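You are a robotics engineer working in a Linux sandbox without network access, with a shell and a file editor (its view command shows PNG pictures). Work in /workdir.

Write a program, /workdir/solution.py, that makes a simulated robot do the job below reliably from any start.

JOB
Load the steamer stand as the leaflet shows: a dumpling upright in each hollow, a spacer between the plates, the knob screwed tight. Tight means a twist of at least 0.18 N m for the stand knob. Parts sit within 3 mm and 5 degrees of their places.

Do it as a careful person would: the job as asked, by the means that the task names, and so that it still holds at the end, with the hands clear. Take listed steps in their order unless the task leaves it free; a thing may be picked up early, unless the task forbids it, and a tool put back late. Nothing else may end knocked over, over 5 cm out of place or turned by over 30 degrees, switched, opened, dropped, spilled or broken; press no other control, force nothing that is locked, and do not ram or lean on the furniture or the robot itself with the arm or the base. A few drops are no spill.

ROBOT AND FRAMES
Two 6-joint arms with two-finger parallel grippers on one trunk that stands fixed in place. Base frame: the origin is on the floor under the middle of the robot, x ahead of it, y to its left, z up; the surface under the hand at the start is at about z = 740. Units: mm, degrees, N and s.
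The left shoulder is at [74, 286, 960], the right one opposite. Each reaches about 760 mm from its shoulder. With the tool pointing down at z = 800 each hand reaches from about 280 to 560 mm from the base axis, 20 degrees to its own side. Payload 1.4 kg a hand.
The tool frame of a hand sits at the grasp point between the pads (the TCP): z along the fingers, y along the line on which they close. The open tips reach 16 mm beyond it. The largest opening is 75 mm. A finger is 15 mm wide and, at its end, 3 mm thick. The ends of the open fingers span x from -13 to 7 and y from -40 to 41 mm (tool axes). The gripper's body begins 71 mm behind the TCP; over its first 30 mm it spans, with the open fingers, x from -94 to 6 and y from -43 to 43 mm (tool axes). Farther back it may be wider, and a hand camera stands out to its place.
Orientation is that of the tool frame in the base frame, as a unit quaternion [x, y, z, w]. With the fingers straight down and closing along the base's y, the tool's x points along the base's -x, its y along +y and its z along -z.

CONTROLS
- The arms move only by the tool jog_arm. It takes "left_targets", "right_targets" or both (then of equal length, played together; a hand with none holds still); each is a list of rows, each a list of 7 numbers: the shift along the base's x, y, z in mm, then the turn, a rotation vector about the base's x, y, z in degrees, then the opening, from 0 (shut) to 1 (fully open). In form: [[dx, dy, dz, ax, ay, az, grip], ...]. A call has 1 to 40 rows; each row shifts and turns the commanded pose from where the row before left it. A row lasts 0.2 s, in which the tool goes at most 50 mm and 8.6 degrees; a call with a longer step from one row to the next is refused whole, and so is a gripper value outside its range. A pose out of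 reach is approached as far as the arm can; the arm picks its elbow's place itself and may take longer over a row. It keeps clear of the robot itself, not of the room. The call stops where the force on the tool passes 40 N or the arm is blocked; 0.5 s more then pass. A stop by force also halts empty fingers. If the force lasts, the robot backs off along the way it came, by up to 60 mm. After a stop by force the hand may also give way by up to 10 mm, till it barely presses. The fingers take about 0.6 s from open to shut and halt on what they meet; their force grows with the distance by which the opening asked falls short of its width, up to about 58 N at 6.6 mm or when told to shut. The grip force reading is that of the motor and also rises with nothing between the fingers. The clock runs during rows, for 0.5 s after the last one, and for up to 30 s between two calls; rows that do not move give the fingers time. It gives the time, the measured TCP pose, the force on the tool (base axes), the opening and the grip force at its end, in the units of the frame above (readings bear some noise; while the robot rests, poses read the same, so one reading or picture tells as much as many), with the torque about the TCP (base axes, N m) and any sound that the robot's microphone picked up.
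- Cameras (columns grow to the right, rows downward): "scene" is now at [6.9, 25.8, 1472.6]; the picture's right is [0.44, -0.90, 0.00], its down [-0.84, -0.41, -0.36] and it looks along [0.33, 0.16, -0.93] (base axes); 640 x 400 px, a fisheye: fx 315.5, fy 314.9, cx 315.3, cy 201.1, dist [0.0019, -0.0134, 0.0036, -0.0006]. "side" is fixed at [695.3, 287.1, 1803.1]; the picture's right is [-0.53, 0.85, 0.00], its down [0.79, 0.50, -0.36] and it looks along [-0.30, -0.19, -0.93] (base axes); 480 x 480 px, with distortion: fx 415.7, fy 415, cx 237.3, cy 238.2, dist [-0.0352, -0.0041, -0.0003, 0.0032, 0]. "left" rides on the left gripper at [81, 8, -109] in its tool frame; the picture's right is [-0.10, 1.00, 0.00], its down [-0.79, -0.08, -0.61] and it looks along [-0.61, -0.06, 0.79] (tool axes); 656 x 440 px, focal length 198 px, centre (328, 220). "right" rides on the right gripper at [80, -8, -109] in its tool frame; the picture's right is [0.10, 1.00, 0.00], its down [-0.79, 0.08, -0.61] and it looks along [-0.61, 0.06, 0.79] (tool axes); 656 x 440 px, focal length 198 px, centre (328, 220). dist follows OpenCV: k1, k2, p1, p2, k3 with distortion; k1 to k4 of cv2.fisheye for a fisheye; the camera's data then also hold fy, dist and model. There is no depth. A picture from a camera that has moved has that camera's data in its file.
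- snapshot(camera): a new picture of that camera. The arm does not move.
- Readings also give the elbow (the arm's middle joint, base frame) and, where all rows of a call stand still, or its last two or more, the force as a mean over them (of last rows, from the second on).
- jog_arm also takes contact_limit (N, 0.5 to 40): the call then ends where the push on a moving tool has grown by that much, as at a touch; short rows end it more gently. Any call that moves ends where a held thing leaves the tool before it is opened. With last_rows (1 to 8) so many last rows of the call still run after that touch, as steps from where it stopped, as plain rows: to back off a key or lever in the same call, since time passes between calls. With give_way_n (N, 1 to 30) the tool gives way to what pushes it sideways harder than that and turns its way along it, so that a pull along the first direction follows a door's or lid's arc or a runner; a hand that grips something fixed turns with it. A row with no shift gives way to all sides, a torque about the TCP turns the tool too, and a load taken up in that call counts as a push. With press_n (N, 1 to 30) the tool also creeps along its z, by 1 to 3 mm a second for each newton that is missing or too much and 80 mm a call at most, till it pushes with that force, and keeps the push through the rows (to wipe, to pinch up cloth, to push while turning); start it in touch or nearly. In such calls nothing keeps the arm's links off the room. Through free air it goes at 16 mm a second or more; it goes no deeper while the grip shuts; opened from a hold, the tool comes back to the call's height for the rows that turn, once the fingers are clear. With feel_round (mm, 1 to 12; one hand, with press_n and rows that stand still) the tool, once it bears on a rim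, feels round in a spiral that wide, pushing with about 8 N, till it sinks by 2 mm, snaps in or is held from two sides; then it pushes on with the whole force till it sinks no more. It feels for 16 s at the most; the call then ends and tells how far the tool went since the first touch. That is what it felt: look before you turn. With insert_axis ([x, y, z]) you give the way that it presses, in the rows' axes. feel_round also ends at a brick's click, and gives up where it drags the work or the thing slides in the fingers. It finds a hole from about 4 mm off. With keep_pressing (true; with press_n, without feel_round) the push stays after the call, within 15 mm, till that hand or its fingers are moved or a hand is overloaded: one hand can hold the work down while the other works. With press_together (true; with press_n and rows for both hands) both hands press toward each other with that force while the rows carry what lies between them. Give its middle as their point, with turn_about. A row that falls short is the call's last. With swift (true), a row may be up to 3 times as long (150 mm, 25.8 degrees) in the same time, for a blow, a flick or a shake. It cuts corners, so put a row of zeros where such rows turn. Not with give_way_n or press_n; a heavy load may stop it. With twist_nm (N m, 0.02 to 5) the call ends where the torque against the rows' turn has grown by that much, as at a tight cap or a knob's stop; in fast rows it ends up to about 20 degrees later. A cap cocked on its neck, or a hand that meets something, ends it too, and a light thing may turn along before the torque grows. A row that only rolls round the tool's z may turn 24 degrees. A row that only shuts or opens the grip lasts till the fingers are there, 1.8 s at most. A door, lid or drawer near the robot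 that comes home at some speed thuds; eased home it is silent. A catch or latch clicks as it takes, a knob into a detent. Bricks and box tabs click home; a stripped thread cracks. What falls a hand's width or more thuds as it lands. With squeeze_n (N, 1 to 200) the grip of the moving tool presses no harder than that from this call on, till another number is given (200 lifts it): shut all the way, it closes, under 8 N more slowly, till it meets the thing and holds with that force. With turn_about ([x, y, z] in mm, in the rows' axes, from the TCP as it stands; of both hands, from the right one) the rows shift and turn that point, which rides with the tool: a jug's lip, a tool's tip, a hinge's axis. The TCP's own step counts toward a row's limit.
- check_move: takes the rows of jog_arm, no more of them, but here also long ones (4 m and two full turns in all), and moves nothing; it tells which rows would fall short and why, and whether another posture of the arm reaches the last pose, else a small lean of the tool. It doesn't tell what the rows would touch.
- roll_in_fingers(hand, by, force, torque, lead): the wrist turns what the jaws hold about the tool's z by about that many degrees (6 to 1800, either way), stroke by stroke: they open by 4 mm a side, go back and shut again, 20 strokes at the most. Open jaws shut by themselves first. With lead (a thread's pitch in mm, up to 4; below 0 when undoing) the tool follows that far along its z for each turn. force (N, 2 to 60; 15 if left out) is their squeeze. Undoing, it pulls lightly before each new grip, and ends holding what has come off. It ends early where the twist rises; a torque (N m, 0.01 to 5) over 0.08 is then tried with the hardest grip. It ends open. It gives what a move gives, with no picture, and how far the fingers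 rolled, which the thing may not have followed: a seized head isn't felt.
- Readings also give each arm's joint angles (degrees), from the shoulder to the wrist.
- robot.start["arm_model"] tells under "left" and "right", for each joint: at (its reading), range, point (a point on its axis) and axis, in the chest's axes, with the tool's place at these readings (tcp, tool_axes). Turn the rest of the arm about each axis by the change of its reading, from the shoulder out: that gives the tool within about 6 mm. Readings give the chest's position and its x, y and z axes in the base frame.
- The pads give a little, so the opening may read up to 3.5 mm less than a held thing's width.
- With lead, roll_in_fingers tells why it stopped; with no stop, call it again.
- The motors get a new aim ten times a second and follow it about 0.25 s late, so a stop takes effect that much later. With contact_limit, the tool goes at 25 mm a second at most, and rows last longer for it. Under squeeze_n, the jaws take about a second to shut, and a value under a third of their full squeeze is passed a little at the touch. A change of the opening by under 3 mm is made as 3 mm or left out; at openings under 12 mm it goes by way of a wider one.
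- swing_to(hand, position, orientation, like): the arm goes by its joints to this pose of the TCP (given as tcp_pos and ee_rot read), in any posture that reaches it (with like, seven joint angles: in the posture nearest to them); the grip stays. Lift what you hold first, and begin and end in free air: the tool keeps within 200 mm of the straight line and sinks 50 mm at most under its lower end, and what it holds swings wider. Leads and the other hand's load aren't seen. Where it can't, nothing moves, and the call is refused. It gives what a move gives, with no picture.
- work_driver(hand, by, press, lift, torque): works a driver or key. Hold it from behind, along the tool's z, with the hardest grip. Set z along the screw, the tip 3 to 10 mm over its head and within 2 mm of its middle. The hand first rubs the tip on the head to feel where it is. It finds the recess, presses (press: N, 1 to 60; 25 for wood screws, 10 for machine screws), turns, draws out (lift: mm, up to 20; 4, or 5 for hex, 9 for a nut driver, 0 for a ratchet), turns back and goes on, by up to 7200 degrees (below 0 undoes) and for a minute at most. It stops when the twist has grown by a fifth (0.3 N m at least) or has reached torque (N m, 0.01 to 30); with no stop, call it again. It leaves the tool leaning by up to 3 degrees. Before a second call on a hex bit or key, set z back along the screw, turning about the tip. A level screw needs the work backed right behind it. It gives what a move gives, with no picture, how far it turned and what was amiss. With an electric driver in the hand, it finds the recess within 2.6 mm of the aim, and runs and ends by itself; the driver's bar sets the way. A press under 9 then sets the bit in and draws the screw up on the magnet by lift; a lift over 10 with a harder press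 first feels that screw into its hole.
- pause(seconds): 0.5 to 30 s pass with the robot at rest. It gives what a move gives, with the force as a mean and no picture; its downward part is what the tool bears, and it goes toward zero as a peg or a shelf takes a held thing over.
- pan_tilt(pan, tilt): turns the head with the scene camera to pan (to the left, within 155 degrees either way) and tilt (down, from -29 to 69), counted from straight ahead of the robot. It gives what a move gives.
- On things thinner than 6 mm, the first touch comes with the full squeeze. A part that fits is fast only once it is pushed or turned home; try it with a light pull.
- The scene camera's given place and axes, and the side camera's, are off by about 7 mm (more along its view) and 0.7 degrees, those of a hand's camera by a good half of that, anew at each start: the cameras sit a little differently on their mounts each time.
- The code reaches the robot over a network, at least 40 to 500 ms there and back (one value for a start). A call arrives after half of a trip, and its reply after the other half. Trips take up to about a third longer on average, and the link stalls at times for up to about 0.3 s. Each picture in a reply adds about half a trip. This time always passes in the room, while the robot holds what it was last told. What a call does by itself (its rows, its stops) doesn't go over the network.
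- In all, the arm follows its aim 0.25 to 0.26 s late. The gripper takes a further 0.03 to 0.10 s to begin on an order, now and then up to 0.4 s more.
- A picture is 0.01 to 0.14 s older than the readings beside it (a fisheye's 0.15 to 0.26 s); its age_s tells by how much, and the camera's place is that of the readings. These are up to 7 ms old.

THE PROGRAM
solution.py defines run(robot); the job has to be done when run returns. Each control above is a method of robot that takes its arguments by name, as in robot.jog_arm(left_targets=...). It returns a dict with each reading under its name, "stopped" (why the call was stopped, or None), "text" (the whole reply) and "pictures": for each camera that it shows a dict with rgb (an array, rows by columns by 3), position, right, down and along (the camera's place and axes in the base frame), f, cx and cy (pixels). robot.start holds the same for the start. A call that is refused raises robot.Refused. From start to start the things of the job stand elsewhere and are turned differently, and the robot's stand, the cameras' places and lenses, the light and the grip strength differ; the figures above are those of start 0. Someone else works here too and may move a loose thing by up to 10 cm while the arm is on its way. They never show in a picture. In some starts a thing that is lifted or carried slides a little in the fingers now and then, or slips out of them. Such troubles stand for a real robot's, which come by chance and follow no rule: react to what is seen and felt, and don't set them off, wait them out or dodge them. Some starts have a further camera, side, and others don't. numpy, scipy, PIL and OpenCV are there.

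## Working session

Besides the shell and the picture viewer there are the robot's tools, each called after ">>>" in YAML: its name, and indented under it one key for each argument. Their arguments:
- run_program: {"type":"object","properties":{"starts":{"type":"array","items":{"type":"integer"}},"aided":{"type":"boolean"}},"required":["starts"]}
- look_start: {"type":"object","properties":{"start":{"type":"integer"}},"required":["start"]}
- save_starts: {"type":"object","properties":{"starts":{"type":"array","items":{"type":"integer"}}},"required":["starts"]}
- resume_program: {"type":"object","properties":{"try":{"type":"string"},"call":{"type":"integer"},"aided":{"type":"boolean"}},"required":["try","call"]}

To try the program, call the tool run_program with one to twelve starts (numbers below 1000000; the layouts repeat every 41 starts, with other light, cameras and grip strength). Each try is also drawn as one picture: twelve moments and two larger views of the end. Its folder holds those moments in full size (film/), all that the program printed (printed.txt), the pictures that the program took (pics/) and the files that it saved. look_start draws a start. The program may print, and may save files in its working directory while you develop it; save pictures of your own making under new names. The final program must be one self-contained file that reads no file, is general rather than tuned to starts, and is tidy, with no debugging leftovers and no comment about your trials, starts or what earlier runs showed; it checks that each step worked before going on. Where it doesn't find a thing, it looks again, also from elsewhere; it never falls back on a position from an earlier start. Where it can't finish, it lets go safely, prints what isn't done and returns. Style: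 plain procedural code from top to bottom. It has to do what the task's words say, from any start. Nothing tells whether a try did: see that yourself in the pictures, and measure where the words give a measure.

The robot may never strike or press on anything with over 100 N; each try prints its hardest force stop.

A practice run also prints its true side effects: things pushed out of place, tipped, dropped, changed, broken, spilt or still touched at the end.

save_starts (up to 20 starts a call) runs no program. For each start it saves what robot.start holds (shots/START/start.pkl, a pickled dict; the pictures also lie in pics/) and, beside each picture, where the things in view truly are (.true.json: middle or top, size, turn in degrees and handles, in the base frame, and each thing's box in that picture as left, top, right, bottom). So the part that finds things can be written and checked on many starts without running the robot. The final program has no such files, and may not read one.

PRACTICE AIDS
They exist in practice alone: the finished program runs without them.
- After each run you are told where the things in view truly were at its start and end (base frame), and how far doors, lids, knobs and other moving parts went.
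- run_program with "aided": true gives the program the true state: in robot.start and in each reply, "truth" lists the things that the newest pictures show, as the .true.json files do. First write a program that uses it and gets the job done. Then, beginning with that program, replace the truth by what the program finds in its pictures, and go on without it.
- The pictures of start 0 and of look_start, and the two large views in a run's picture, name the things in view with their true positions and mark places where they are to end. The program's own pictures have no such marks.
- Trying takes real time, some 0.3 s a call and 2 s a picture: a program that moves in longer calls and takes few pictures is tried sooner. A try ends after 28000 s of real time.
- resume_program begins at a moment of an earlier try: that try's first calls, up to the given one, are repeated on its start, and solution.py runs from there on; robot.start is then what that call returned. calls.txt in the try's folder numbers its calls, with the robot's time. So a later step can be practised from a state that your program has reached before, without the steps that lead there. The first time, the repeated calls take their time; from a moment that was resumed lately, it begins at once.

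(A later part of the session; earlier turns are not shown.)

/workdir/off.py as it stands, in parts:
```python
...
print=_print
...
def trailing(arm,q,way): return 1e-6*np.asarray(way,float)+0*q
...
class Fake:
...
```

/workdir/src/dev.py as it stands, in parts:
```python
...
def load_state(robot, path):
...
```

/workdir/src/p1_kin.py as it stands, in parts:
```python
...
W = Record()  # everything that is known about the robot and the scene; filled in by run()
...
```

```bash
cd /workdir && cat src/p7_job.py
```

```text
# ---------------------------------------------------------------- planning a transfer

def ways_to_put(kind, base, rise):
    """Every arm and hold that can lower such a part onto base, with the cost of each heading."""
    ways, solids = [], [thing for thing in obstacles() if thing not in astray()]
    for arm in W.arms.values():
        for rank, tilt in enumerate(HOLDS[kind].tilts):
            load = ideal_load(kind, tilt)
            costs = heading_costs(arm, load, base, rise, HOLDS[kind].slack / 2, solids) + HOLDS[kind].reluctance * rank
            if np.isfinite(costs.min()):
                ways.append(Record(arm=arm, load=load, costs=costs))
    return ways


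def ways_to_screw():
    """Every arm and hold that gives the knob long strokes; it is put on where a stroke begins."""
    ways = []
    for arm in W.arms.values():
        for rank, tilt in enumerate(HOLDS["knob"].tilts[:4]):
            load = ideal_load("knob", tilt)
            first, last = stroke_range(arm, load)
            if first - last > 80:
                costs = np.where(abs(wrap(HEADINGS - first + 10)) <= 5, 1200 / (first - last) + 0.2 * rank, np.inf)
                ways.append(Record(arm=arm, load=load, costs=costs))
    return ways


def best_transfer(thing, ways, yaw=None):
    """The cheapest way that can also pick the thing up, with the heading for that; or None."""
    best = None
    for way in sorted(ways, key=lambda way: way.costs.min()):
        if best and way.costs.min() + 3.8 > best.cost:
            break
        spin = 0 if yaw is None else wrap(yaw - yaw_of(thing), 90)
        picks = heading_costs(way.arm, way.load, thing.place, HOVER, HOLDS[thing.kind].slack, obstacles(thing), HEADINGS - spin)
        total = picks[:, None] + way.costs + abs(wrap(HEADINGS[:, None] - HEADINGS)) / 400
        if yaw is not None:
            total[(HEADINGS[:, None] - HEADINGS) % 90 != 0] = np.inf
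        if np.isfinite(total.min()) and (best is None or total.min() < best.cost):
            best = Record(**vars(way), cost=total.min(), thing=thing, pick=HEADINGS[np.argmin(total.min(1))] - spin)
    return best


def best_heading(arm, base, rise, yaw=None):
    """The handiest heading for lowering the part that is held onto base."""
    headings = HEADINGS
    if yaw is not None:
        headings = yaw - yaw_of(in_room(arm.load, pose_for(arm.load, base, 0.0))) + np.arange(0, 360, 90)
    now = bearing(tool_pose(arm)[1][:, 1]) - 90
    costs = heading_costs(arm, arm.load, base, rise, HOLDS[arm.load.kind].slack / 2, obstacles(), headings)
    if not np.isfinite(costs.min()):
        raise Trouble(f"the {arm.load.kind} cannot be put in its place as it is held")
    return headings[np.argmin(costs + abs(wrap(headings - now)) / 400)]


def reach_costs(arm, load, bases):
    """How awkward it is for the joints alone to take a part from each of these places."""
    headings = bearing(bases - arm.foot)[:, None] + np.arange(-90, 91, 30)
    places, axes = pose_for(load, bases[:, None], headings)
    spare = np.minimum(*(spare_angle(arm, motor_angles(arm, places + up * UP, axes)) for up in (0, HOVER))).max(1)
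    return np.where(spare > 3, 60 / np.clip(spare, 3, 25), np.inf)


def free_places(thing):
    """Where a part could be put, and what speaks against each place; dumplings belong on the leaf."""
    step = 2 if thing.kind == "stand" else 4
    places = PLAN[::step, ::step].reshape(-1, 3)
    on_leaf = plan_value(W.room_on_leaf, places) * (thing.kind == "dumpling")
    room = np.maximum(plan_value(W.room_on_table, places), on_leaf) - RADIUS[thing.kind]
    for other in obstacles(thing):
        radii = sum(RADIUS["plate" if kind == "stand" else kind] for kind in (thing.kind, other.kind))
        room = np.minimum(room, length((places - other.place)[:, :2]) - radii)
    costs = 2.5 * ramp(room, 40, 12) + 12 * (on_leaf <= 0) * (thing.kind == "dumpling")
    return (places + 4 * UP * (on_leaf > 0)[:, None])[room > 10], costs[room > 10]


def bases_at(places, load):
    """Where a load's base is as it touches down at these places."""
    return places if load.tilt is None else places - UP * (CLOUDS[load.kind] @ (attitude(0, load.tilt) @ load.axes)[2]).min()


def best_put(arm, load, thing, places, costs, then=None):
    """The cheapest of the most promising places, as cost, base and heading. A hold that has to work there next is given as load and turn."""
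    best, bases, costs = (np.inf, None, None), bases_at(places, load), costs.copy()
    for _ in range(24):
        n = np.argmin(costs)
        if not costs[n] + 3.8 < best[0]:
            break
        puts = sum(heading_costs(arm, hold, bases[n], HOVER, HOLDS[thing.kind].slack, obstacles(thing), HEADINGS + turned)
                   for hold, turned in [(load, 0)] + ([then] if then else []))
        best = min(best, (costs[n] + puts.min(), bases[n], HEADINGS[np.argmin(puts)]), key=lambda option: option[0])
        costs[length(places - places[n]) < (20 if np.isfinite(puts.min()) else 35)] = np.inf
    return best


def shift_thing(thing, places, wishes):
    """Move a loose part to one of these places; wishes gives the cost of each."""
    options = []
    for arm in W.arms.values():
        for rank, tilt in enumerate(HOLDS[thing.kind].tilts):
            load = ideal_load(thing.kind, tilt)
            picks = heading_costs(arm, load, thing.place, HOVER, HOLDS[thing.kind].slack, obstacles(thing))
            if np.isfinite(picks.min()):
                costs = wishes + reach_costs(arm, load, places) + picks.min() + 0.3 * HOLDS[thing.kind].reluctance * rank
                options.append((costs, arm, load, HEADINGS[np.argmin(picks)]))
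    best = None
    for costs, arm, load, pick in sorted(options, key=lambda option: option[0].min()):
        if best is None or costs.min() + 3.8 < best[0]:
            cost, place, put = best_put(arm, load, thing, places, costs)
            if np.isfinite(cost) and (best is None or cost < best[0]):
                best = cost, arm, load, pick, place, put
    if best is None:
        raise Trouble(f"neither arm can move the {thing.kind}")
    _, arm, load, pick, place, put = best
    note("SHIFT", thing.kind, thing.place, "->", place, arm.name, "tilt %.0f" % tilt_of(load), pick, put, "cost %.1f" % best[0])
    if hover_over(arm, thing, load, pick):
        take(arm, thing, load, pick)
        put_down(arm, place, put)


def set_aside(arm):
    """Put what the hand holds down on a free place nearby."""
    places, cramped = free_places(arm.load.thing)
    costs = cramped + reach_costs(arm, arm.load, bases_at(places, arm.load)) + length(places - tool_pose(arm)[0]) / 150
    cost, base, heading = best_put(arm, arm.load, arm.load.thing, places, costs)
    if not np.isfinite(cost):
        raise Trouble(f"there is no place to put the {arm.load.kind} down")
    arm.load.thing.sure = False
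    put_down(arm, base, heading)


def set_upright(thing):
    """Pitch a fallen part up by a right angle, from where it rights itself; or first lay it so that the hand can."""
    places, cramped = free_places(thing)
    lean, pointing = lean_of(thing), bearing(thing.axes[:, 2])
    alike = HEADINGS[::3] if lean > 150 else [0, 180] if thing.kind == "spacer" else [0]
    twins = [(way, resting(thing.kind, waist_of(thing), about(2, way) @ about(1, lean))) for way in pointing + np.array(alike)]
    for first, last, side in [(50, -40, 180), (-40, 50, 0)] + [(tilt, tilt, side) for tilt in (0, 25, 45) for side in (0, 180)]:
        for arm in sorted(W.arms.values(), key=lambda arm: length(thing.place - arm.foot)):
            load = fallen_load(twins[0][1], twins[0][0] + side, first)
            picks = [heading_costs(arm, load, twin.place, HOVER, HOLDS[thing.kind].slack, obstacles(thing), np.array([way + side]))[0] for way, twin in twins]
            if not np.isfinite(min(picks)):
                continue
            way, twin = twins[np.argmin(picks)]
            pitched = Record(**{**vars(load), "tilt": last})
            then = (fallen_load(twin, way + 180, 50), 180 - side) if first == last else None
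            costs = cramped / 2 + reach_costs(arm, pitched, bases_at(places, pitched)) + length(places - thing.place) / 150
            cost, base, heading = best_put(arm, pitched, thing, places, costs, then)
            if np.isfinite(cost):
                note("UPRIGHT", thing.kind, thing.place, lean, way, "->", base, arm.name, first, last, side, heading, "cost %.1f %.1f" % (min(picks), cost))
                thing.place, thing.axes = twin.place, twin.axes
                if hover_over(arm, thing, load, way + side):
                    take(arm, thing, load, way + side)
                    arm.load.tilt = last
                    put_down(arm, bases_at(at_height(base, support_height(thing.kind, base)), arm.load), heading)
                return
    raise Trouble(f"neither arm can set the fallen {thing.kind} upright")


def bring_nearer(thing, ways):
    """Stand a part where one of these ways can pick it up."""
    places, cramped = free_places(thing)
    wishes = np.min([np.minimum(reach_costs(way.arm, way.load, places), length(places - way.arm.foot) / 10) + way.costs.min() for way in ways], 0)
    away = length(places - thing.place)
    shift_thing(thing, places, wishes + cramped + away / 300 + 99 * (away < 30))


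def fetch(kind, ways, yaw=None):
    """Pick up the handiest part of a kind, after bringing one within reach if need be. Returns the arm."""
    for arm in W.arms.values():
        if arm.load and arm.load.kind == kind and arm.load.tilt is None:
            return arm
        if arm.load:
            set_aside(arm)
    if not ways:
        raise Trouble(f"neither arm can put the {kind} in its place")
    for _ in range(10):
        urgent = [thing for thing in loose(kind) if thing in astray() or lean_of(thing) > 20 or not thing.sure]
        things = sorted(urgent or loose(kind), key=lambda thing: (lean_of(thing) < 20, length(thing.place - W.stand.place)))
        if not things:
            raise Trouble(f"no {kind} has been found")
        if lean_of(things[0]) > 20:
            set_upright(things[0])
            continue
        plans = [plan for plan in (best_transfer(thing, ways, yaw) for thing in things[:4]) if plan]
        plan = min(plans, key=lambda plan: plan.cost + things.index(plan.thing) / 2, default=None)
        if plan is None or plan.cost > min(way.costs.min() for way in ways) + 16:
            bring_nearer(things[0], ways)
            continue
        note("FETCH", kind, plan.thing.place, plan.arm.name, "tilt %.0f" % tilt_of(plan.load), "pick %.0f" % plan.pick, "cost %.1f" % plan.cost)
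        if hover_over(plan.arm, plan.thing, plan.load, plan.pick):
            take(plan.arm, plan.thing, plan.load, plan.pick)
            return plan.arm
    raise Trouble(f"no {kind} could be brought within reach")


# ---------------------------------------------------------------- the steps of the job

def stand_cost(places):
    near, far = np.sort([length((places - arm.foot)[..., :2]) for arm in W.arms.values()], 0)
    return np.maximum(near - 365, 0) / 5 + np.maximum(310 - near, 0) / 5 + np.maximum(far - 400, 0) / 40


def place_stand():
    """Move the stand to where the arms can work from above its rod."""
    if "stand" in missing():
        raise Trouble("the stand has not been found")
    empty_hands()
    places, cramped = free_places(W.stand)
    wishes = stand_cost(places) + cramped + length(places - W.stand.place) / 100
    if stand_cost(W.stand.place) > wishes.min() + 2 + W.stand_moves:
        W.stand_moves += 1
        shift_thing(W.stand, places, wishes)
    else:
        W.stand.done = True


def add_plate():
    near = min(W.arms.values(), key=lambda arm: length(W.stand.place - arm.foot))
    yaw = yaw_of(stack("plate")[0]) if stack("plate") else bearing(W.stand.place - near.foot)
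    rise = (rod_top() - seat())[2] + 22
    arm = fetch("plate", ways_to_put("plate", seat(), rise), yaw)
    thread_on(arm, best_heading(arm, seat(), rise, yaw), yaw)


def twist_of_top_plate():
    return wrap(yaw_of(stack("plate")[0]) - yaw_of(stack("plate")[-1]), 90)


def turn_plate():
    """Turn the empty top plate on the rod till its hollows lie over those of the first."""
    plate, twist = stack("plate")[-1], twist_of_top_plate()
    rise, load, solids = rod_top()[2] - plate.place[2] + 22, ideal_load("plate", HOLDS["plate"].tilts[0]), obstacles(plate)
    costs = {name: sum(heading_costs(arm, load, plate.place, rise, HOLDS["plate"].slack, solids, HEADINGS + turned) for turned in (0, twist))
             for name, arm in W.arms.items()}
    arm = W.arms[min(costs, key=lambda name: costs[name].min())]
    if not np.isfinite(costs[arm.name].min()):
        raise Trouble("neither arm can turn the top plate")
    heading = HEADINGS[np.argmin(costs[arm.name])]
    make_room_for(arm)
    jaws(arm, HOLDS["plate"].width + HOLDS["plate"].slack)
    travel(arm, *pose_for(load, plate.place + rise * UP, heading))
    spot_stand(look(arm))
    glide(arm, *pose_for(load, plate.place + 14 * UP, heading))
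    come_down(arm, *pose_for(load, plate.place, heading), (2.5, 2.2), load.place)
    grip(arm, plate, load)
    glide(arm, *pose_for(load, plate.place + UP, heading + twist), 0.3, False)
    let_go(arm, plate.place)
    leave_rod(arm)


def add_spacer():
    rise = (rod_top() - seat())[2] + 22
    arm = fetch("spacer", ways_to_put("spacer", seat(), rise))
    thread_on(arm, best_heading(arm, seat(), rise))


def add_dumpling():
    number = empty_hollows()[0]
    arm = fetch("dumpling", ways_to_put("dumpling", hollows()[number], HOVER))
    nest(arm, number, best_heading(arm, hollows()[number], HOVER))


def add_knob():
    arm = fetch("knob", ways_to_screw())
    onto_rod(arm, stroke_range(arm, arm.load)[0])
    knob = arm.load.thing
    knob.place, knob.done, W.turned = seat() + THREAD_LENGTH * UP, True, 0.0
    screw_tight(arm, ideal_load("knob", tilt_of(arm.load)))


def tighten_knob():
    """Take up the screwing again with the knob already on the rod."""
    way = min(ways_to_screw(), key=lambda way: way.costs.min(), default=None)
    if way is None:
        raise Trouble("neither arm can turn the knob")
    make_room_for(way.arm)
    jaws(way.arm, HOLDS["knob"].width + HOLDS["knob"].slack)
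    place, axes = pose_for(way.load, stack("knob")[0].place, stroke_range(way.arm, way.load)[0])
    travel(way.arm, place + 30 * UP, axes)
    screw_tight(way.arm, way.load)


def next_kind():
    """The kind of part that the leaflet asks for next; None once all are on."""
    plates, spacers = len(stack("plate")), len(stack("spacer"))
    if not stack("stand"):
        return "stand"
    if plates and empty_hollows():
        return "dumpling"
    if plates < COUNT["plate"]:
        return "plate" if plates == spacers else "spacer"
    return None if stack("knob") else "knob"


def next_step():
    """What is to be done next; None when all is done."""
    if stack("plate") and len(empty_hollows()) == 4 and abs(twist_of_top_plate()) > 3.5:
        return turn_plate
    steps = {"stand": place_stand, "plate": add_plate, "dumpling": add_dumpling, "spacer": add_spacer, "knob": add_knob}
    return steps[next_kind()] if next_kind() else None if W.tight else tighten_knob


# ---------------------------------------------------------------- searching and recovering

def missing():
    return [kind for kind in COUNT if sum(thing.kind == kind for thing in W.things) < COUNT[kind]]


def welcome(found):
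    """Take in a part that a search has turned up, unless it cannot be there."""
    level = support_height(found.kind, found.place)
    others = [other for other in obstacles() if other.place[2] + HEIGHT[other.kind] > level and not lies_on(other, found.kind, found.place)]
    apart = all(length((waist_of(found) - waist_of(other))[:2]) > 0.8 * (RADIUS[found.kind] + RADIUS[other.kind]) for other in others)
    mirage = sum(other.kind == found.kind and length(other.place - found.place) < 12 for other in W.mirages) > 2
    if found.kind in missing() and apart and not mirage and plan_value(W.on_table, found.place):
        found.sure = found.sure or not W.surveyed
        W.things.append(found)
        W.stand = found if found.kind == "stand" else W.stand
        note("found", found.kind, found.place, lean_of(found), vs_truth(found))


def search_rod(view, kind):
    """Take in a part that has slipped from the fingers and down the rod."""
    guess = new_thing(kind, seat() + THREAD_LENGTH * UP * (kind == "knob"))
    if kind == "plate":
        found, holes = fit_holes(view, guess, SLIDING_AND_SPINNING, [new_thing("rod", W.stand.place)])
        guess.axes, guess.done = about(2, yaw_of(found)), holes >= 9
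    else:
        found, seen, fits = fit_outline(view, guess, SINKING)
        guess.done = seen > 0.4 and fits > 0.6 and length(found.place - guess.place) < 5
    note("on the rod?", kind, guess.done, found.place - guess.place, vs_truth(guess))
    if guess.done:
        W.things.append(guess)


def search_plate(view, plate):
    """Take in the small parts that lie on a plate."""
    for kind in set(missing()) & set(FALLEN):
        others = in_the_way(view, kind, plate.place)
        if kind == "dumpling":
            candidates = [scan_for_dumpling(view, plate, others)]
        else:
            candidates = [identify(view, kind, found.place, others) for found in find_shapes(view, kind, plate.place, 70, others, plate.place[2] + 7)[:2]]
        for found in candidates:
            if found and lies_on(plate, kind, found.place):
                found.sure = True
                welcome(found)


def search_view(view):
    """Take in the missing parts that a picture shows."""
    def close_to(place):
        offset = place - view.place
        return view.camera in HANDS and length(offset) < 330 and unit(offset) @ view.axes[:, 2] > 0.65

    if stack("stand") and not W.stand_lost and close_to(seat()):
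        if next_kind() in ("plate", "spacer", "knob") and next_kind() in missing() and length((W.lost_at - seat())[:2]) < 30:
            search_rod(view, next_kind())
    for plate in stack("plate")[-1:] * (not W.stand_lost) + loose("plate"):
        if close_to(plate.place):
            search_plate(view, plate)
            if plate.done and not W.stand_lost:
                for dumpling in [thing for thing in obstacles() if thing.kind == "dumpling" and thing.place[2] > plate.place[2] and lies_on(plate, "dumpling", thing.place)]:
                    if spot(view, dumpling):
                        dumpling.done = sits_right(dumpling, 3.5 if dumpling.done else 2.6)
    for kind in missing():
        for found in find_shapes(view, kind, (450, 100), 600, obstacles() + held_things(view) if W.surveyed else ()):
            welcome(found)
    if W.stand_lost:
        top = (stack("plate") or [W.stand])[-1]
        others = [thing for thing in obstacles() if not thing.done] + held_things(view)
        for found in find_shapes(view, top.kind, top.place, 130, others, top.place[2])[:1]:
            shift = found.place - top.place
            for thing in stack():
                thing.place = thing.place + shift
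            W.stand_lost, W.stand.done = False, top is not W.stand
            note("found the stand", shift, view.camera)


def search_views():
    """Pictures for a search: with the hands as they are, with the head, of each plate, then from all round."""
    for arm in W.arms.values():
        if not parked(arm):
            yield look(arm)
    plates = sorted(stack("plate")[-1:] + loose("plate"), key=lambda plate: length((plate.place - W.lost_at)[:2]))
    if stack("stand") and not W.stand_lost and length((W.lost_at - seat())[:2]) < 110:
        yield from islice(views_of(seat()), 2)
    make_room_for(None)
    yield head_view(10, 55)
    for plate in plates if set(missing()) & set(FALLEN) else ():
        yield from islice(views_of(plate.place + DECK * UP), 3)
    make_room_for(None)
    yield head_view(-15, 62)
    yield head_view(35, 62)
    stations = [(arm, *survey_pose(arm, *station)) for arm in W.arms.values() for station in SURVEY]
    for arm, place, axes in sorted(stations, key=lambda station: (length(station[0].foot - W.lost_at), length(station[1] - W.lost_at))):
        make_room_for(arm)
        with suppress(NoWay):
            travel(arm, place + 25 * UP, axes)
            yield look(arm)


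def search():
    views = search_views()
    while (missing() or W.stand_lost) and (view := next(views, None)):
        search_view(view)
    if W.stand_lost:
        raise Trouble("the search has not found the stand")


def clear_hands():
    """After a step has failed: let go of what is in its place or has left the fingers, and lift the hands clear."""
    for arm in W.arms.values():
        if arm.load and arm.load.thing.done:
            let_go(arm, arm.load.thing.place)
        elif arm.load and not still_holds(arm):
            arm.load.thing.place = in_room(arm.load, tool_pose(arm)).place
            lose(arm.load.thing)
            arm.load, arm.bears = None, 0.0
        if arm.shut and not arm.load:
            jaws(arm, min(max(arm.width + 14, 36), JAW_SPAN))
        if not parked(arm):
            lift_clear(arm, 0)


def empty_hands():
    for arm in W.arms.values():
        if arm.load:
            set_aside(arm)


def work():
    """Take the steps in their order; after one that fails, find out how things lie and go on from there."""
    failures = in_a_row = 0
    while in_a_row or next_step():
        checkpoint()
        try:
            if in_a_row:
                clear_hands()
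                search()
                if in_a_row % 2 == 0:
                    empty_hands()
            if next_step():
                next_step()()
            in_a_row = 0
        except Trouble as trouble:
            failures, in_a_row = failures + 1, in_a_row + 1
            if in_a_row > 8 or failures > 50:
                raise
            print(f"Trying again: {trouble}.")


def wake(robot):
    vars(W).clear()
    vars(W).update(robot=robot, random=np.random.default_rng(0), arms={name: new_arm(name, robot.start) for name in HANDS},
                   lean=np.zeros(3), fit=np.zeros(79), sightings={name: [] for name in HANDS},
                   map_places=np.zeros((0, 2)), map_looks=np.zeros((0, 128), np.float32), things=[], mirages=[], surveyed=False,
                   stand=None, stand_moves=0, stand_lost=False, lost_at=np.array([450, 100, TABLE]), turned=0.0, tight=False)


def survey():
    """Map the table and find the parts."""
    view = head_view()
    map_fixtures(view)
    search_view(view)
    W.surveyed = True
    search()


def run(robot):
    wake(robot)
    try:
        calibrate()
        survey()
        work()
        print("The steamer stand is loaded and its knob is tight.")
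    except Trouble as trouble:
        left = [f"{COUNT[kind] - len(stack(kind))} x {kind}" for kind in list(COUNT)[1:] if len(stack(kind)) < COUNT[kind]]
        print(f"Giving up: {trouble}. Not done: {', '.join(left + ['tightening the knob'])}.")
    if W.surveyed:
        for wind_down in (clear_hands, empty_hands, lambda: make_room_for(None)):
            with suppress(Trouble):
                wind_down()
```

View /workdir/start0/pics/000_side.png

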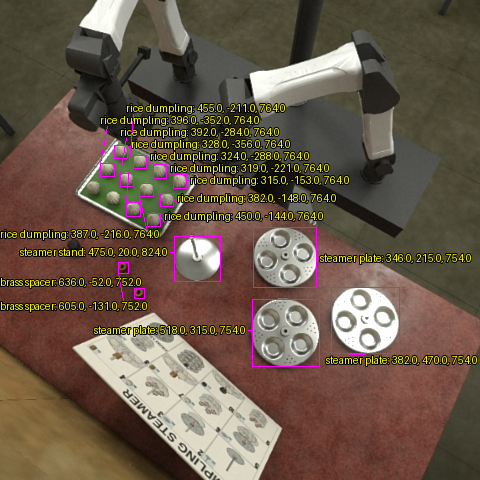

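```bash
cd /workdir; cat ex4.py ex6.py ex7.py | head -120; cat vw.py g5.py lg.py
```

```text
def body(robot): _run(robot)
STATE='/workdir/runs/016_start0/state_18_461.pkl'
def stroke_range(arm,load):
    way=bearing(W.stand.place-arm.foot); H=way+np.arange(-120,121,5.)
    ok=np.minimum(*(spare_angle(arm,motor_angles(arm,*pose_for(load,b,H))) for b in (rod_top()+5*UP,seat())))>4
    runs=np.split(np.arange(len(H)),np.flatnonzero(np.diff(ok))+1); run=max((r for r in runs if ok[r[0]]),key=len,default=None)
    return (H[run[-1]],H[run[0]]) if run is not None else (0,0)
def body(robot):
    load_state(robot,STATE)
    for t in (0,8,15,30): print(t,{n:np.round(stroke_range(a,ideal_load('knob',t))) for n,a in W.arms.items()})
    load=ideal_load('knob',8)
    arm=max(W.arms.values(),key=lambda a:np.subtract(*stroke_range(a,load))); hi,lo=stroke_range(arm,load); hi-=5
    for k in range(3):
        try: fetch('knob',[Record(arm=arm,tilt=8,load=load,costs=np.zeros(36))]); break
        except Trouble as e:
            say(e); kn=loose('knob')[0]; kn.place=find_standing(arm.view,'knob',kn.place,130)[0].place
    look_at_stand(arm,*pose_for(arm.load,rod_top()+22*UP,hi)); travel(arm,*pose_for(arm.load,rod_top()+22*UP,hi)); check_load(arm,look(arm))
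    come_down(arm,*pose_for(arm.load,rod_top()+5*UP,hi),(1.0,4),arm.load.place); checkpoint()
    def state(m):
        k=in_room(arm.load,tool_pose(arm)); say(m,k.place-rod_top(),'F',arm.force,'T',arm.torque,'lag6 %.2f'%(arm.aim-arm.q)[5],'w',arm.width)
    state('over')
    for z in (0,-3,-6,-9,-12):
        glide(arm,*pose_for(arm.load,rod_top()+z*UP,hi),.1,False); state('z %d'%z)
        if arm.force[2]>3: break
    look(arm); z=in_room(arm.load,tool_pose(arm)).place[2]-rod_top()[2]
    for n in range(7):
        for h in np.linspace(hi,lo,3)[1:]:
            glide(arm,*pose_for(arm.load,rod_top()+(z-3)*UP,h),1.0,False); state('stroke %d %d'%(n,h))
        z=in_room(arm.load,tool_pose(arm)).place[2]-rod_top()[2]
        jaws(arm,42); look(arm)
        for h in np.linspace(lo,hi,3)[1:]: glide(arm,*pose_for(arm.load,rod_top()+z*UP,h),1.3)
        look(arm); jaws(arm,0,20); state('regrip')
    checkpoint()
STATE='/workdir/runs/021_start0/state_18_626.pkl'
def body(robot):
    load_state(robot,STATE)
    arm=W.arms['left']; hi,lo=64,-161
    print(arm.trailing.T)
    def state(m):
        k=in_room(arm.load,tool_pose(arm)); say(m,k.place-seat(),'F',arm.force,'T',arm.torque,'lag6 %.2f'%(arm.aim-arm.q)[5],'w',arm.width)
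    base=in_room(arm.load,tool_pose(arm)).place
    arm.bears=-1.0
    for h in [49,0,-40,-60,-70]:
        glide(arm,*pose_for(arm.load,base,h),0.9,False); state('stroke %d'%(h))
    arm.bears=-2.2
    for h in np.arange(-78,-162,-8):
        glide(arm,*pose_for(arm.load,base,h),0.5,False); state('tight %d'%h)
        r=W.robot.snapshot(camera='left'); print([(t['name'][-5:],t['yaw'],t['centre'][:2]) for t in r['truth'] if t['name'][-5:] in ('stand',' knob')])
    arm.bears=0; glide(arm,*pose_for(arm.load,base,h),0.5,False); state('relaxed')
    jaws(arm,42); state('open'); look(arm)
import pickle,glob,cv2,numpy as np,sys
exec(''.join(open(f).read() for f in sorted(glob.glob('/workdir/src/p*.py'))))
np.set_printoptions(precision=2,suppress=True,linewidth=170)
W.arms={'left':Record(side=1,foot=np.array([60,300,960.])),'right':Record(side=-1,foot=np.array([60,-300,960.]))}; W.tray=None
def rundir(run): return glob.glob(f'/workdir/runs/{run}*')[0]
def shots(run):
    num=lambda f:int(f.split('/')[-1].split('_')[0]); F=sorted(glob.glob(run+'/pics/*.png'),key=num)
    n=sum(len(r.get('pictures') or {}) for k,_,r in pickle.load(open(run+'/calls.pkl','rb'))[1:] if r!='refused')
    return F[len(F)-n:]
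def calls(run): return pickle.load(open(rundir(run)+'/calls.pkl','rb'))
def views(run,want=None):
    out=[]
    run=rundir(run); F=shots(run)
    for d in pickle.load(open(run+'/views.pkl','rb')):
        if want and not want(d['tag']): continue
        v=Record(**d); v.rgb=cv2.imread(F[d['shot']])[...,::-1].astype(np.float32); out.append(v)
    return out
def bgr(a,gamma=.8): return np.ascontiguousarray((255*(np.clip(np.nan_to_num(a),0,255)/255)**gamma).astype(np.uint8)[...,::-1])
def sheet(ims,cols,name='v/a.png'):
    h=max(i.shape[0] for i in ims); w=max(i.shape[1] for i in ims)
    ims=[np.pad(i,((0,h-i.shape[0]),(0,w-i.shape[1]),(0,0))) for i in ims]; ims+=[ims[0]*0]*(-len(ims)%cols)
    cv2.imwrite(name,np.vstack([np.hstack(ims[i:i+cols]) for i in range(0,len(ims),cols)]))
def crop(v,c,half,k,pts=(),label=None):
    c=np.round(c); t=(np.arange(2*half*k)+.5)/k-half
    s=-1 if v.camera!='scene' else 1
    px=np.dstack(np.meshgrid(c[0]+s*t,c[1]+s*t)).astype('f4')
    im=bgr(cv2.remap(v.rgb,px[...,0],px[...,1],cv2.INTER_CUBIC))
    for n,P in enumerate(pts):
        for p in np.reshape(P,(-1,2)):
            if np.isfinite(p).all(): cv2.circle(im,tuple(np.clip(np.round((s*(p-c)+half)*k-.5),-99,9999).astype(int).tolist()),1,[(0,255,0),(255,128,0),(0,255,255),(255,0,255)][n%4],-1)
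    cv2.putText(im,label if label is not None else f'{v.tag} {v.call}',(3,13),0,.45,(255,255,0))
    return im
def side(v,c,half,z0,z1,k,label=None,ticks=10):
    """picture resampled on the vertical plane through c facing the camera; k px per mm"""
    d=unit((np.array([c[0],c[1],0])-v.place)*[1,1,0]); r=np.array([d[1],-d[0],0])
    u,z=np.meshgrid(np.arange(-half*k,half*k+1)/k,z1-np.arange(0,(z1-z0)*k+1)/k)
    px=project(v,np.array([c[0],c[1],0])+u[...,None]*r+z[...,None]*UP).astype('f4')
    im=bgr(cv2.remap(v.rgb,px[...,0],px[...,1],cv2.INTER_CUBIC))
    for zz in range(int(np.ceil(z0/ticks)*ticks),int(z1)+1,ticks):
        y=int(round((z1-zz)*k)); cv2.line(im,(0,y),(8,y),(0,255,0)); cv2.putText(im,str(zz),(9,y+4),0,.35,(0,255,0))
    for uu in range(-int(half//5*5),int(half)+1,5):
        x=int(round((uu+half)*k)); cv2.line(im,(x,im.shape[0]-1),(x,im.shape[0]-(16 if uu==0 else 9 if uu%10==0 else 5)),(0,255,255))
    cv2.putText(im,label if label is not None else f'{v.tag} {v.call}',(40,13),0,.45,(255,255,0))
    return im
def top(v,c,half,k,label=None,pts=()):
    g=level_grid(c,half,1/k,c[2]); px=project(v,g).astype('f4')
    im=bgr(cv2.remap(v.rgb,px[...,0],px[...,1],cv2.INTER_CUBIC))
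    for n,P in enumerate(pts):
        for p in np.reshape(P,(-1,np.shape(P)[-1])):
            cv2.circle(im,(int(round((p[0]-c[0]+half)*k)),int(round((p[1]-c[1]+half)*k))),1,[(0,255,0),(255,128,0),(0,255,255),(255,0,255)][n%4],-1)
    cv2.putText(im,label if label is not None else f'{v.tag} {v.call}',(3,13),0,.45,(255,255,0))
    return im
def tri(obs):
    A=np.zeros((3,3));b=np.zeros(3)
    for v,px in obs:
        d=rays(v,px); M=np.eye(3)-np.outer(d,d); A+=M; b+=M@v.place
    p=np.linalg.solve(A,b); return p,[project(v,p)-px for v,px in obs]
def plot(pts,title='',w=260,h=300):
    """pts: (x,y,colour index,filled)"""
    im=np.full((h,w,3),255,np.uint8)
    if not len(pts): return im
    P=np.array(pts,float); lo,hi=P[:,:2].min(0),P[:,:2].max(0); pad=(hi-lo)*.06+1e-3; lo-=pad; hi+=pad
    f=lambda x,y:(int(34+(x-lo[0])/(hi[0]-lo[0])*(w-38)),int(h-16-(y-lo[1])/(hi[1]-lo[1])*(h-32)))
    for k in (0,1):
        st=min(s for s in (.01,.02,.05,.1,.2,.5,1,2,5,10,20,50,100,200,500) if (hi[k]-lo[k])/s<(5.5,9)[k])
        for t in np.arange(np.ceil(lo[k]/st)*st,hi[k],st):
            a,b=(f(t,lo[1]),f(t,hi[1])) if k==0 else (f(lo[0],t),f(hi[0],t)); cv2.line(im,a,b,(215,)*3)
            cv2.putText(im,'%g'%round(t,3),(a[0]-10,h-3) if k==0 else (0,a[1]+4),0,.35,(0,0,0))
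    for x,y,c,fill in P: cv2.circle(im,f(x,y),3 if fill else 2,[(0,0,255),(255,0,0),(0,150,0),(0,0,0),(200,0,200),(0,160,220)][int(c)%6],-1 if fill else 1)
    cv2.putText(im,title,(40,12),0,.45,(0,0,0)); return im

def show(v,things,half=60,k=3,label=None):
    P=[project(v,outline(v,t)[0]) for t in things]+[project(v,on_thing(t,STEAM_HOLES)) for t in things if t.kind=='plate']
    return crop(v,project(v,on_thing(things[0],HEIGHT[things[0].kind]/2*UP)),half,k,P,label)
import off, vw, time, glob
from off import *
def note(*a): print('     ',*[str(x).replace('np.float64','') for x in a])
off.note=note
for k in ("fit_pleats","spot","spot_stand","check_load"): setattr(off,k,off.REAL[k]); globals()[k]=off.REAL[k]
def state_before(run,call):
    F=sorted(glob.glob(vw.rundir(run)+'/state_*'),key=lambda f:int(f.split('_')[-1][:-4]))
    load_state(Fake(None),[f for f in F if int(f.split('_')[-1][:-4])<call][-1])
def V(run,want): 
    for v in vw.views(run,want):
        if v.call>45: state_before(run,v.call); classify(v); yield v
if __name__=='__main__':
  for run,cs in (('023_start4',(91,130,135)),('023_start1',None),('023_start24',(127,145,163,172))):
    seen={}
    for v in V(run,lambda t:t=='hover_over'):
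        if cs and v.call not in cs: continue
        t=min(obstacles(),key=lambda t:length((t.place-v.tool[0])[:2]))
        if t.kind not in FALLEN or length((t.place-v.tool[0])[:2])>25: continue
        seen[t.kind]=seen.get(t.kind,0)+1
        if seen[t.kind]>4: continue
        t0=time.time(); f=identify(v,t.kind,waist_of(t),in_the_way(v,t.kind,t.place,t))
        print(run,v.call,t.kind,f and (waist_of(f)-waist_of(t),lean_of(f).round()),'%.1fs'%(time.time()-t0))
"""lg.py RUN A B : log lines between two calls"""
import sys,glob,re
for l in open(glob.glob(f'/workdir/runs/{sys.argv[1]}*')[0]+'/log.txt'):
    m=re.match(r'\[(\d+) ',l)
    if m and int(sys.argv[2])<=int(m[1])<=int(sys.argv[3]) and (len(sys.argv)<5 or re.search(sys.argv[4],l)): print(re.sub(r'\s+',' ',l).replace('[ ','[')[:170])
```

```bash
cd /workdir && cat off.py | head -70; cat > /tmp/a.py <<'E'
import sys; sys.path.insert(0,'/workdir')
from off import *
import glob
for s in (0,2,9,14,8,10,11):
    F=sorted(glob.glob(f'/workdir/runs/024_start{s}/state_*'),key=lambda f:int(f.split('_')[-1][:-4]))
    load_state(Fake(None),F[-1])
    print(s,[ (a.trailing[:,4].round(2), np.sqrt(a.trailing_doubt[:,4,4]).round(1)) for a in W.arms.values()][0], W.arms['right'].trailing[:,4].round(2))
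E
python3 /tmp/a.py
```

```text
"""offline planner test: python3 off.py STATE.pkl ... | layout numbers (perfect motion, no vision)"""
import sys,glob,time,traceback,json,pickle
src=''.join(open(f).read() for f in sorted(glob.glob('/workdir/src/p*.py')))+open('/workdir/src/dev.py').read()
exec(compile(src,'solution.py','exec'))
REAL=dict(globals())
QUIET='-q' in sys.argv
print=_print
def note(*a):
    if a[0] in ('SHIFT','UPRIGHT') or (a[0] in ('FETCH','KNOB') and not QUIET): print('  ',len(stack()),*a)
def checkpoint(): pass
def vs_truth(t): return ''
ROWS=[0]
def send(arm,aims,**o):
    ROWS[0]+=len(aims)+2.5
    arm.aim=np.array(aims[-1]); arm.q=arm.aim.copy(); arm.force=np.zeros(3); arm.torque=np.array([0,0,max(.05,(W.turned-2000)*.014)])
def trailing(arm,q,way): return 1e-6*np.asarray(way,float)+0*q
def learn_trailing(*a): pass
def come_down(arm,place,axes,*a): glide(arm,place+14*UP,axes); glide(arm,place,axes,.15); return np.zeros(3)
def jaws(arm,opening,squeeze=None):
    arm.opening=opening; arm.width=opening or HOLDS[KIND[0]].width; arm.pinch=4; ROWS[0]+=7; return arm.width
KIND=[None]
_take=take
def take(arm,thing,*a): KIND[0]=thing.kind; return _take(arm,thing,*a)
def look(arm):
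    v=Record(camera=arm.name,rgb=np.zeros((440,656,3),'f4'),lens={},focal=np.array([198.,198]),centre=np.array([327.5,219.5]),tool=tool_pose(arm),width=arm.width,doubt=0)
    v.place,v.axes=lens_pose(arm,arm.errors,*v.tool); arm.view=v; return v
def spot(*a): return True
def spot_stand(*a): return True
def check_load(*a): pass
def fit_pleats(v,d,*a,**k): return d,1.
def fit_outline_(v,d,*a,**k): return d,1,1
class Fake:
    n=base=time=0; truth=[]
    def __init__(s,start): s.start=start
def layout(n):
    """things and fixtures from a saved start; parts hidden by the arms come from start 0, shifted"""
    def load(n):
        st=pickle.load(open(f'/workdir/shots/{n}/start.pkl','rb'))
        T={}
        for f in glob.glob(f'/workdir/shots/{n}/pics/*.true.json'):
            j=json.load(open(f))
            for t in (j if isinstance(j,list) else j['things']): T[t['name'],tuple(t['centre'])]=t
        return st,list(T.values())
    st,T=load(n); fake=Fake(st); fake.snapshot=lambda camera:st; wake(fake)
    view=new_view('scene'); classify(view); map_fixtures(view)
    K={v:k for k,v in NAMES.items()}
    for t in sorted(T,key=lambda t:'stand' not in t['name']):
        k=K[t['name']]; W.things.append(new_thing(k,at_height(t['centre'],TABLE+4*(k=='dumpling')),about(2,t['yaw']) if k=='plate' else None))
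    W.stand=W.things[0]; W.surveyed=True; search_view(view)
    for k in missing():
        while k in missing():
            P,c=free_places(new_thing(k,[0,0,0])); ref=np.mean([t.place for t in W.things if t.kind==('spacer' if k=='knob' else k)],0)
            W.things.append(new_thing(k,P[np.argmin(length(P-ref))])); print('   made up',k)
    for a in W.arms.values(): a.q=PARKED.copy(); a.aim=PARKED.copy(); look(a)
    return loose('knob')[0].place[:2].round()
if __name__=='__main__':
  real_fit=fit_outline
  for f in [a for a in sys.argv[1:] if a[0]!='-']:
    fit_outline=real_fit; d=layout(int(f)) if f.isdigit() else load_state(Fake(None),f)
    fit_outline=fit_outline_; t=time.time(); ROWS[0]=0
    print(f,d,'stand',W.stand.place[:2].round())
    try:
        while next_step(): next_step()()
    except Trouble as e: print('   TROUBLE',len(stack()),e)
    print('   cpu %.0f, motion %.0f s'%(time.time()-t,ROWS[0]/5))
0 (array([ 0.  , -0.62, -0.15, -4.75, -3.12, -4.44]), array([0. , 0.1, 0.1, 0.4, 1. , 2. ])) [ 0.   -0.37 -0.49 -3.28 -5.27 -4.85]
2 (array([ 0.  , -0.48, -0.43, -3.85, -2.96, -5.26]), array([0. , 0.1, 0.1, 0.3, 0.9, 2. ])) [ 0.   -0.89 -0.89 -1.37 -4.89 -5.04]
9 (array([ 0.  , -0.45, -0.6 , -3.87, -2.73, -5.12]), array([0. , 0.1, 0.1, 0.4, 0.9, 2. ])) [ 0.   -0.43 -0.83 -2.73 -4.88 -5.04]
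14 (array([ 0.  , -0.43, -0.25, -4.53, -4.23, -5.03]), array([0. , 0.1, 0.1, 0.3, 0.9, 2. ])) [ 0.   -0.51 -0.43 -5.26 -5.13 -5.  ]
8 (array([ 0.  , -0.51, -0.73, -3.55, -3.94, -5.12]), array([0. , 0.1, 0.1, 0.3, 0.8, 2. ])) [ 0.   -0.08 -0.93 -4.81 -5.2  -4.99]
10 (array([ 0.  , -0.5 , -0.59, -3.03, -1.89, -4.5 ]), array([0. , 0.1, 0.1, 0.3, 0.6, 2. ])) [ 0.   -0.66 -0.29 -3.56 -4.96 -5.01]
11 (array([ 0.  , -0.61, -0.28, -4.08, -3.98, -4.86]), array([0. , 0.1, 0.1, 0.3, 0.9, 2. ])) [ 0.   -0.67 -0.68 -4.04 -5.   -5.  ]
```

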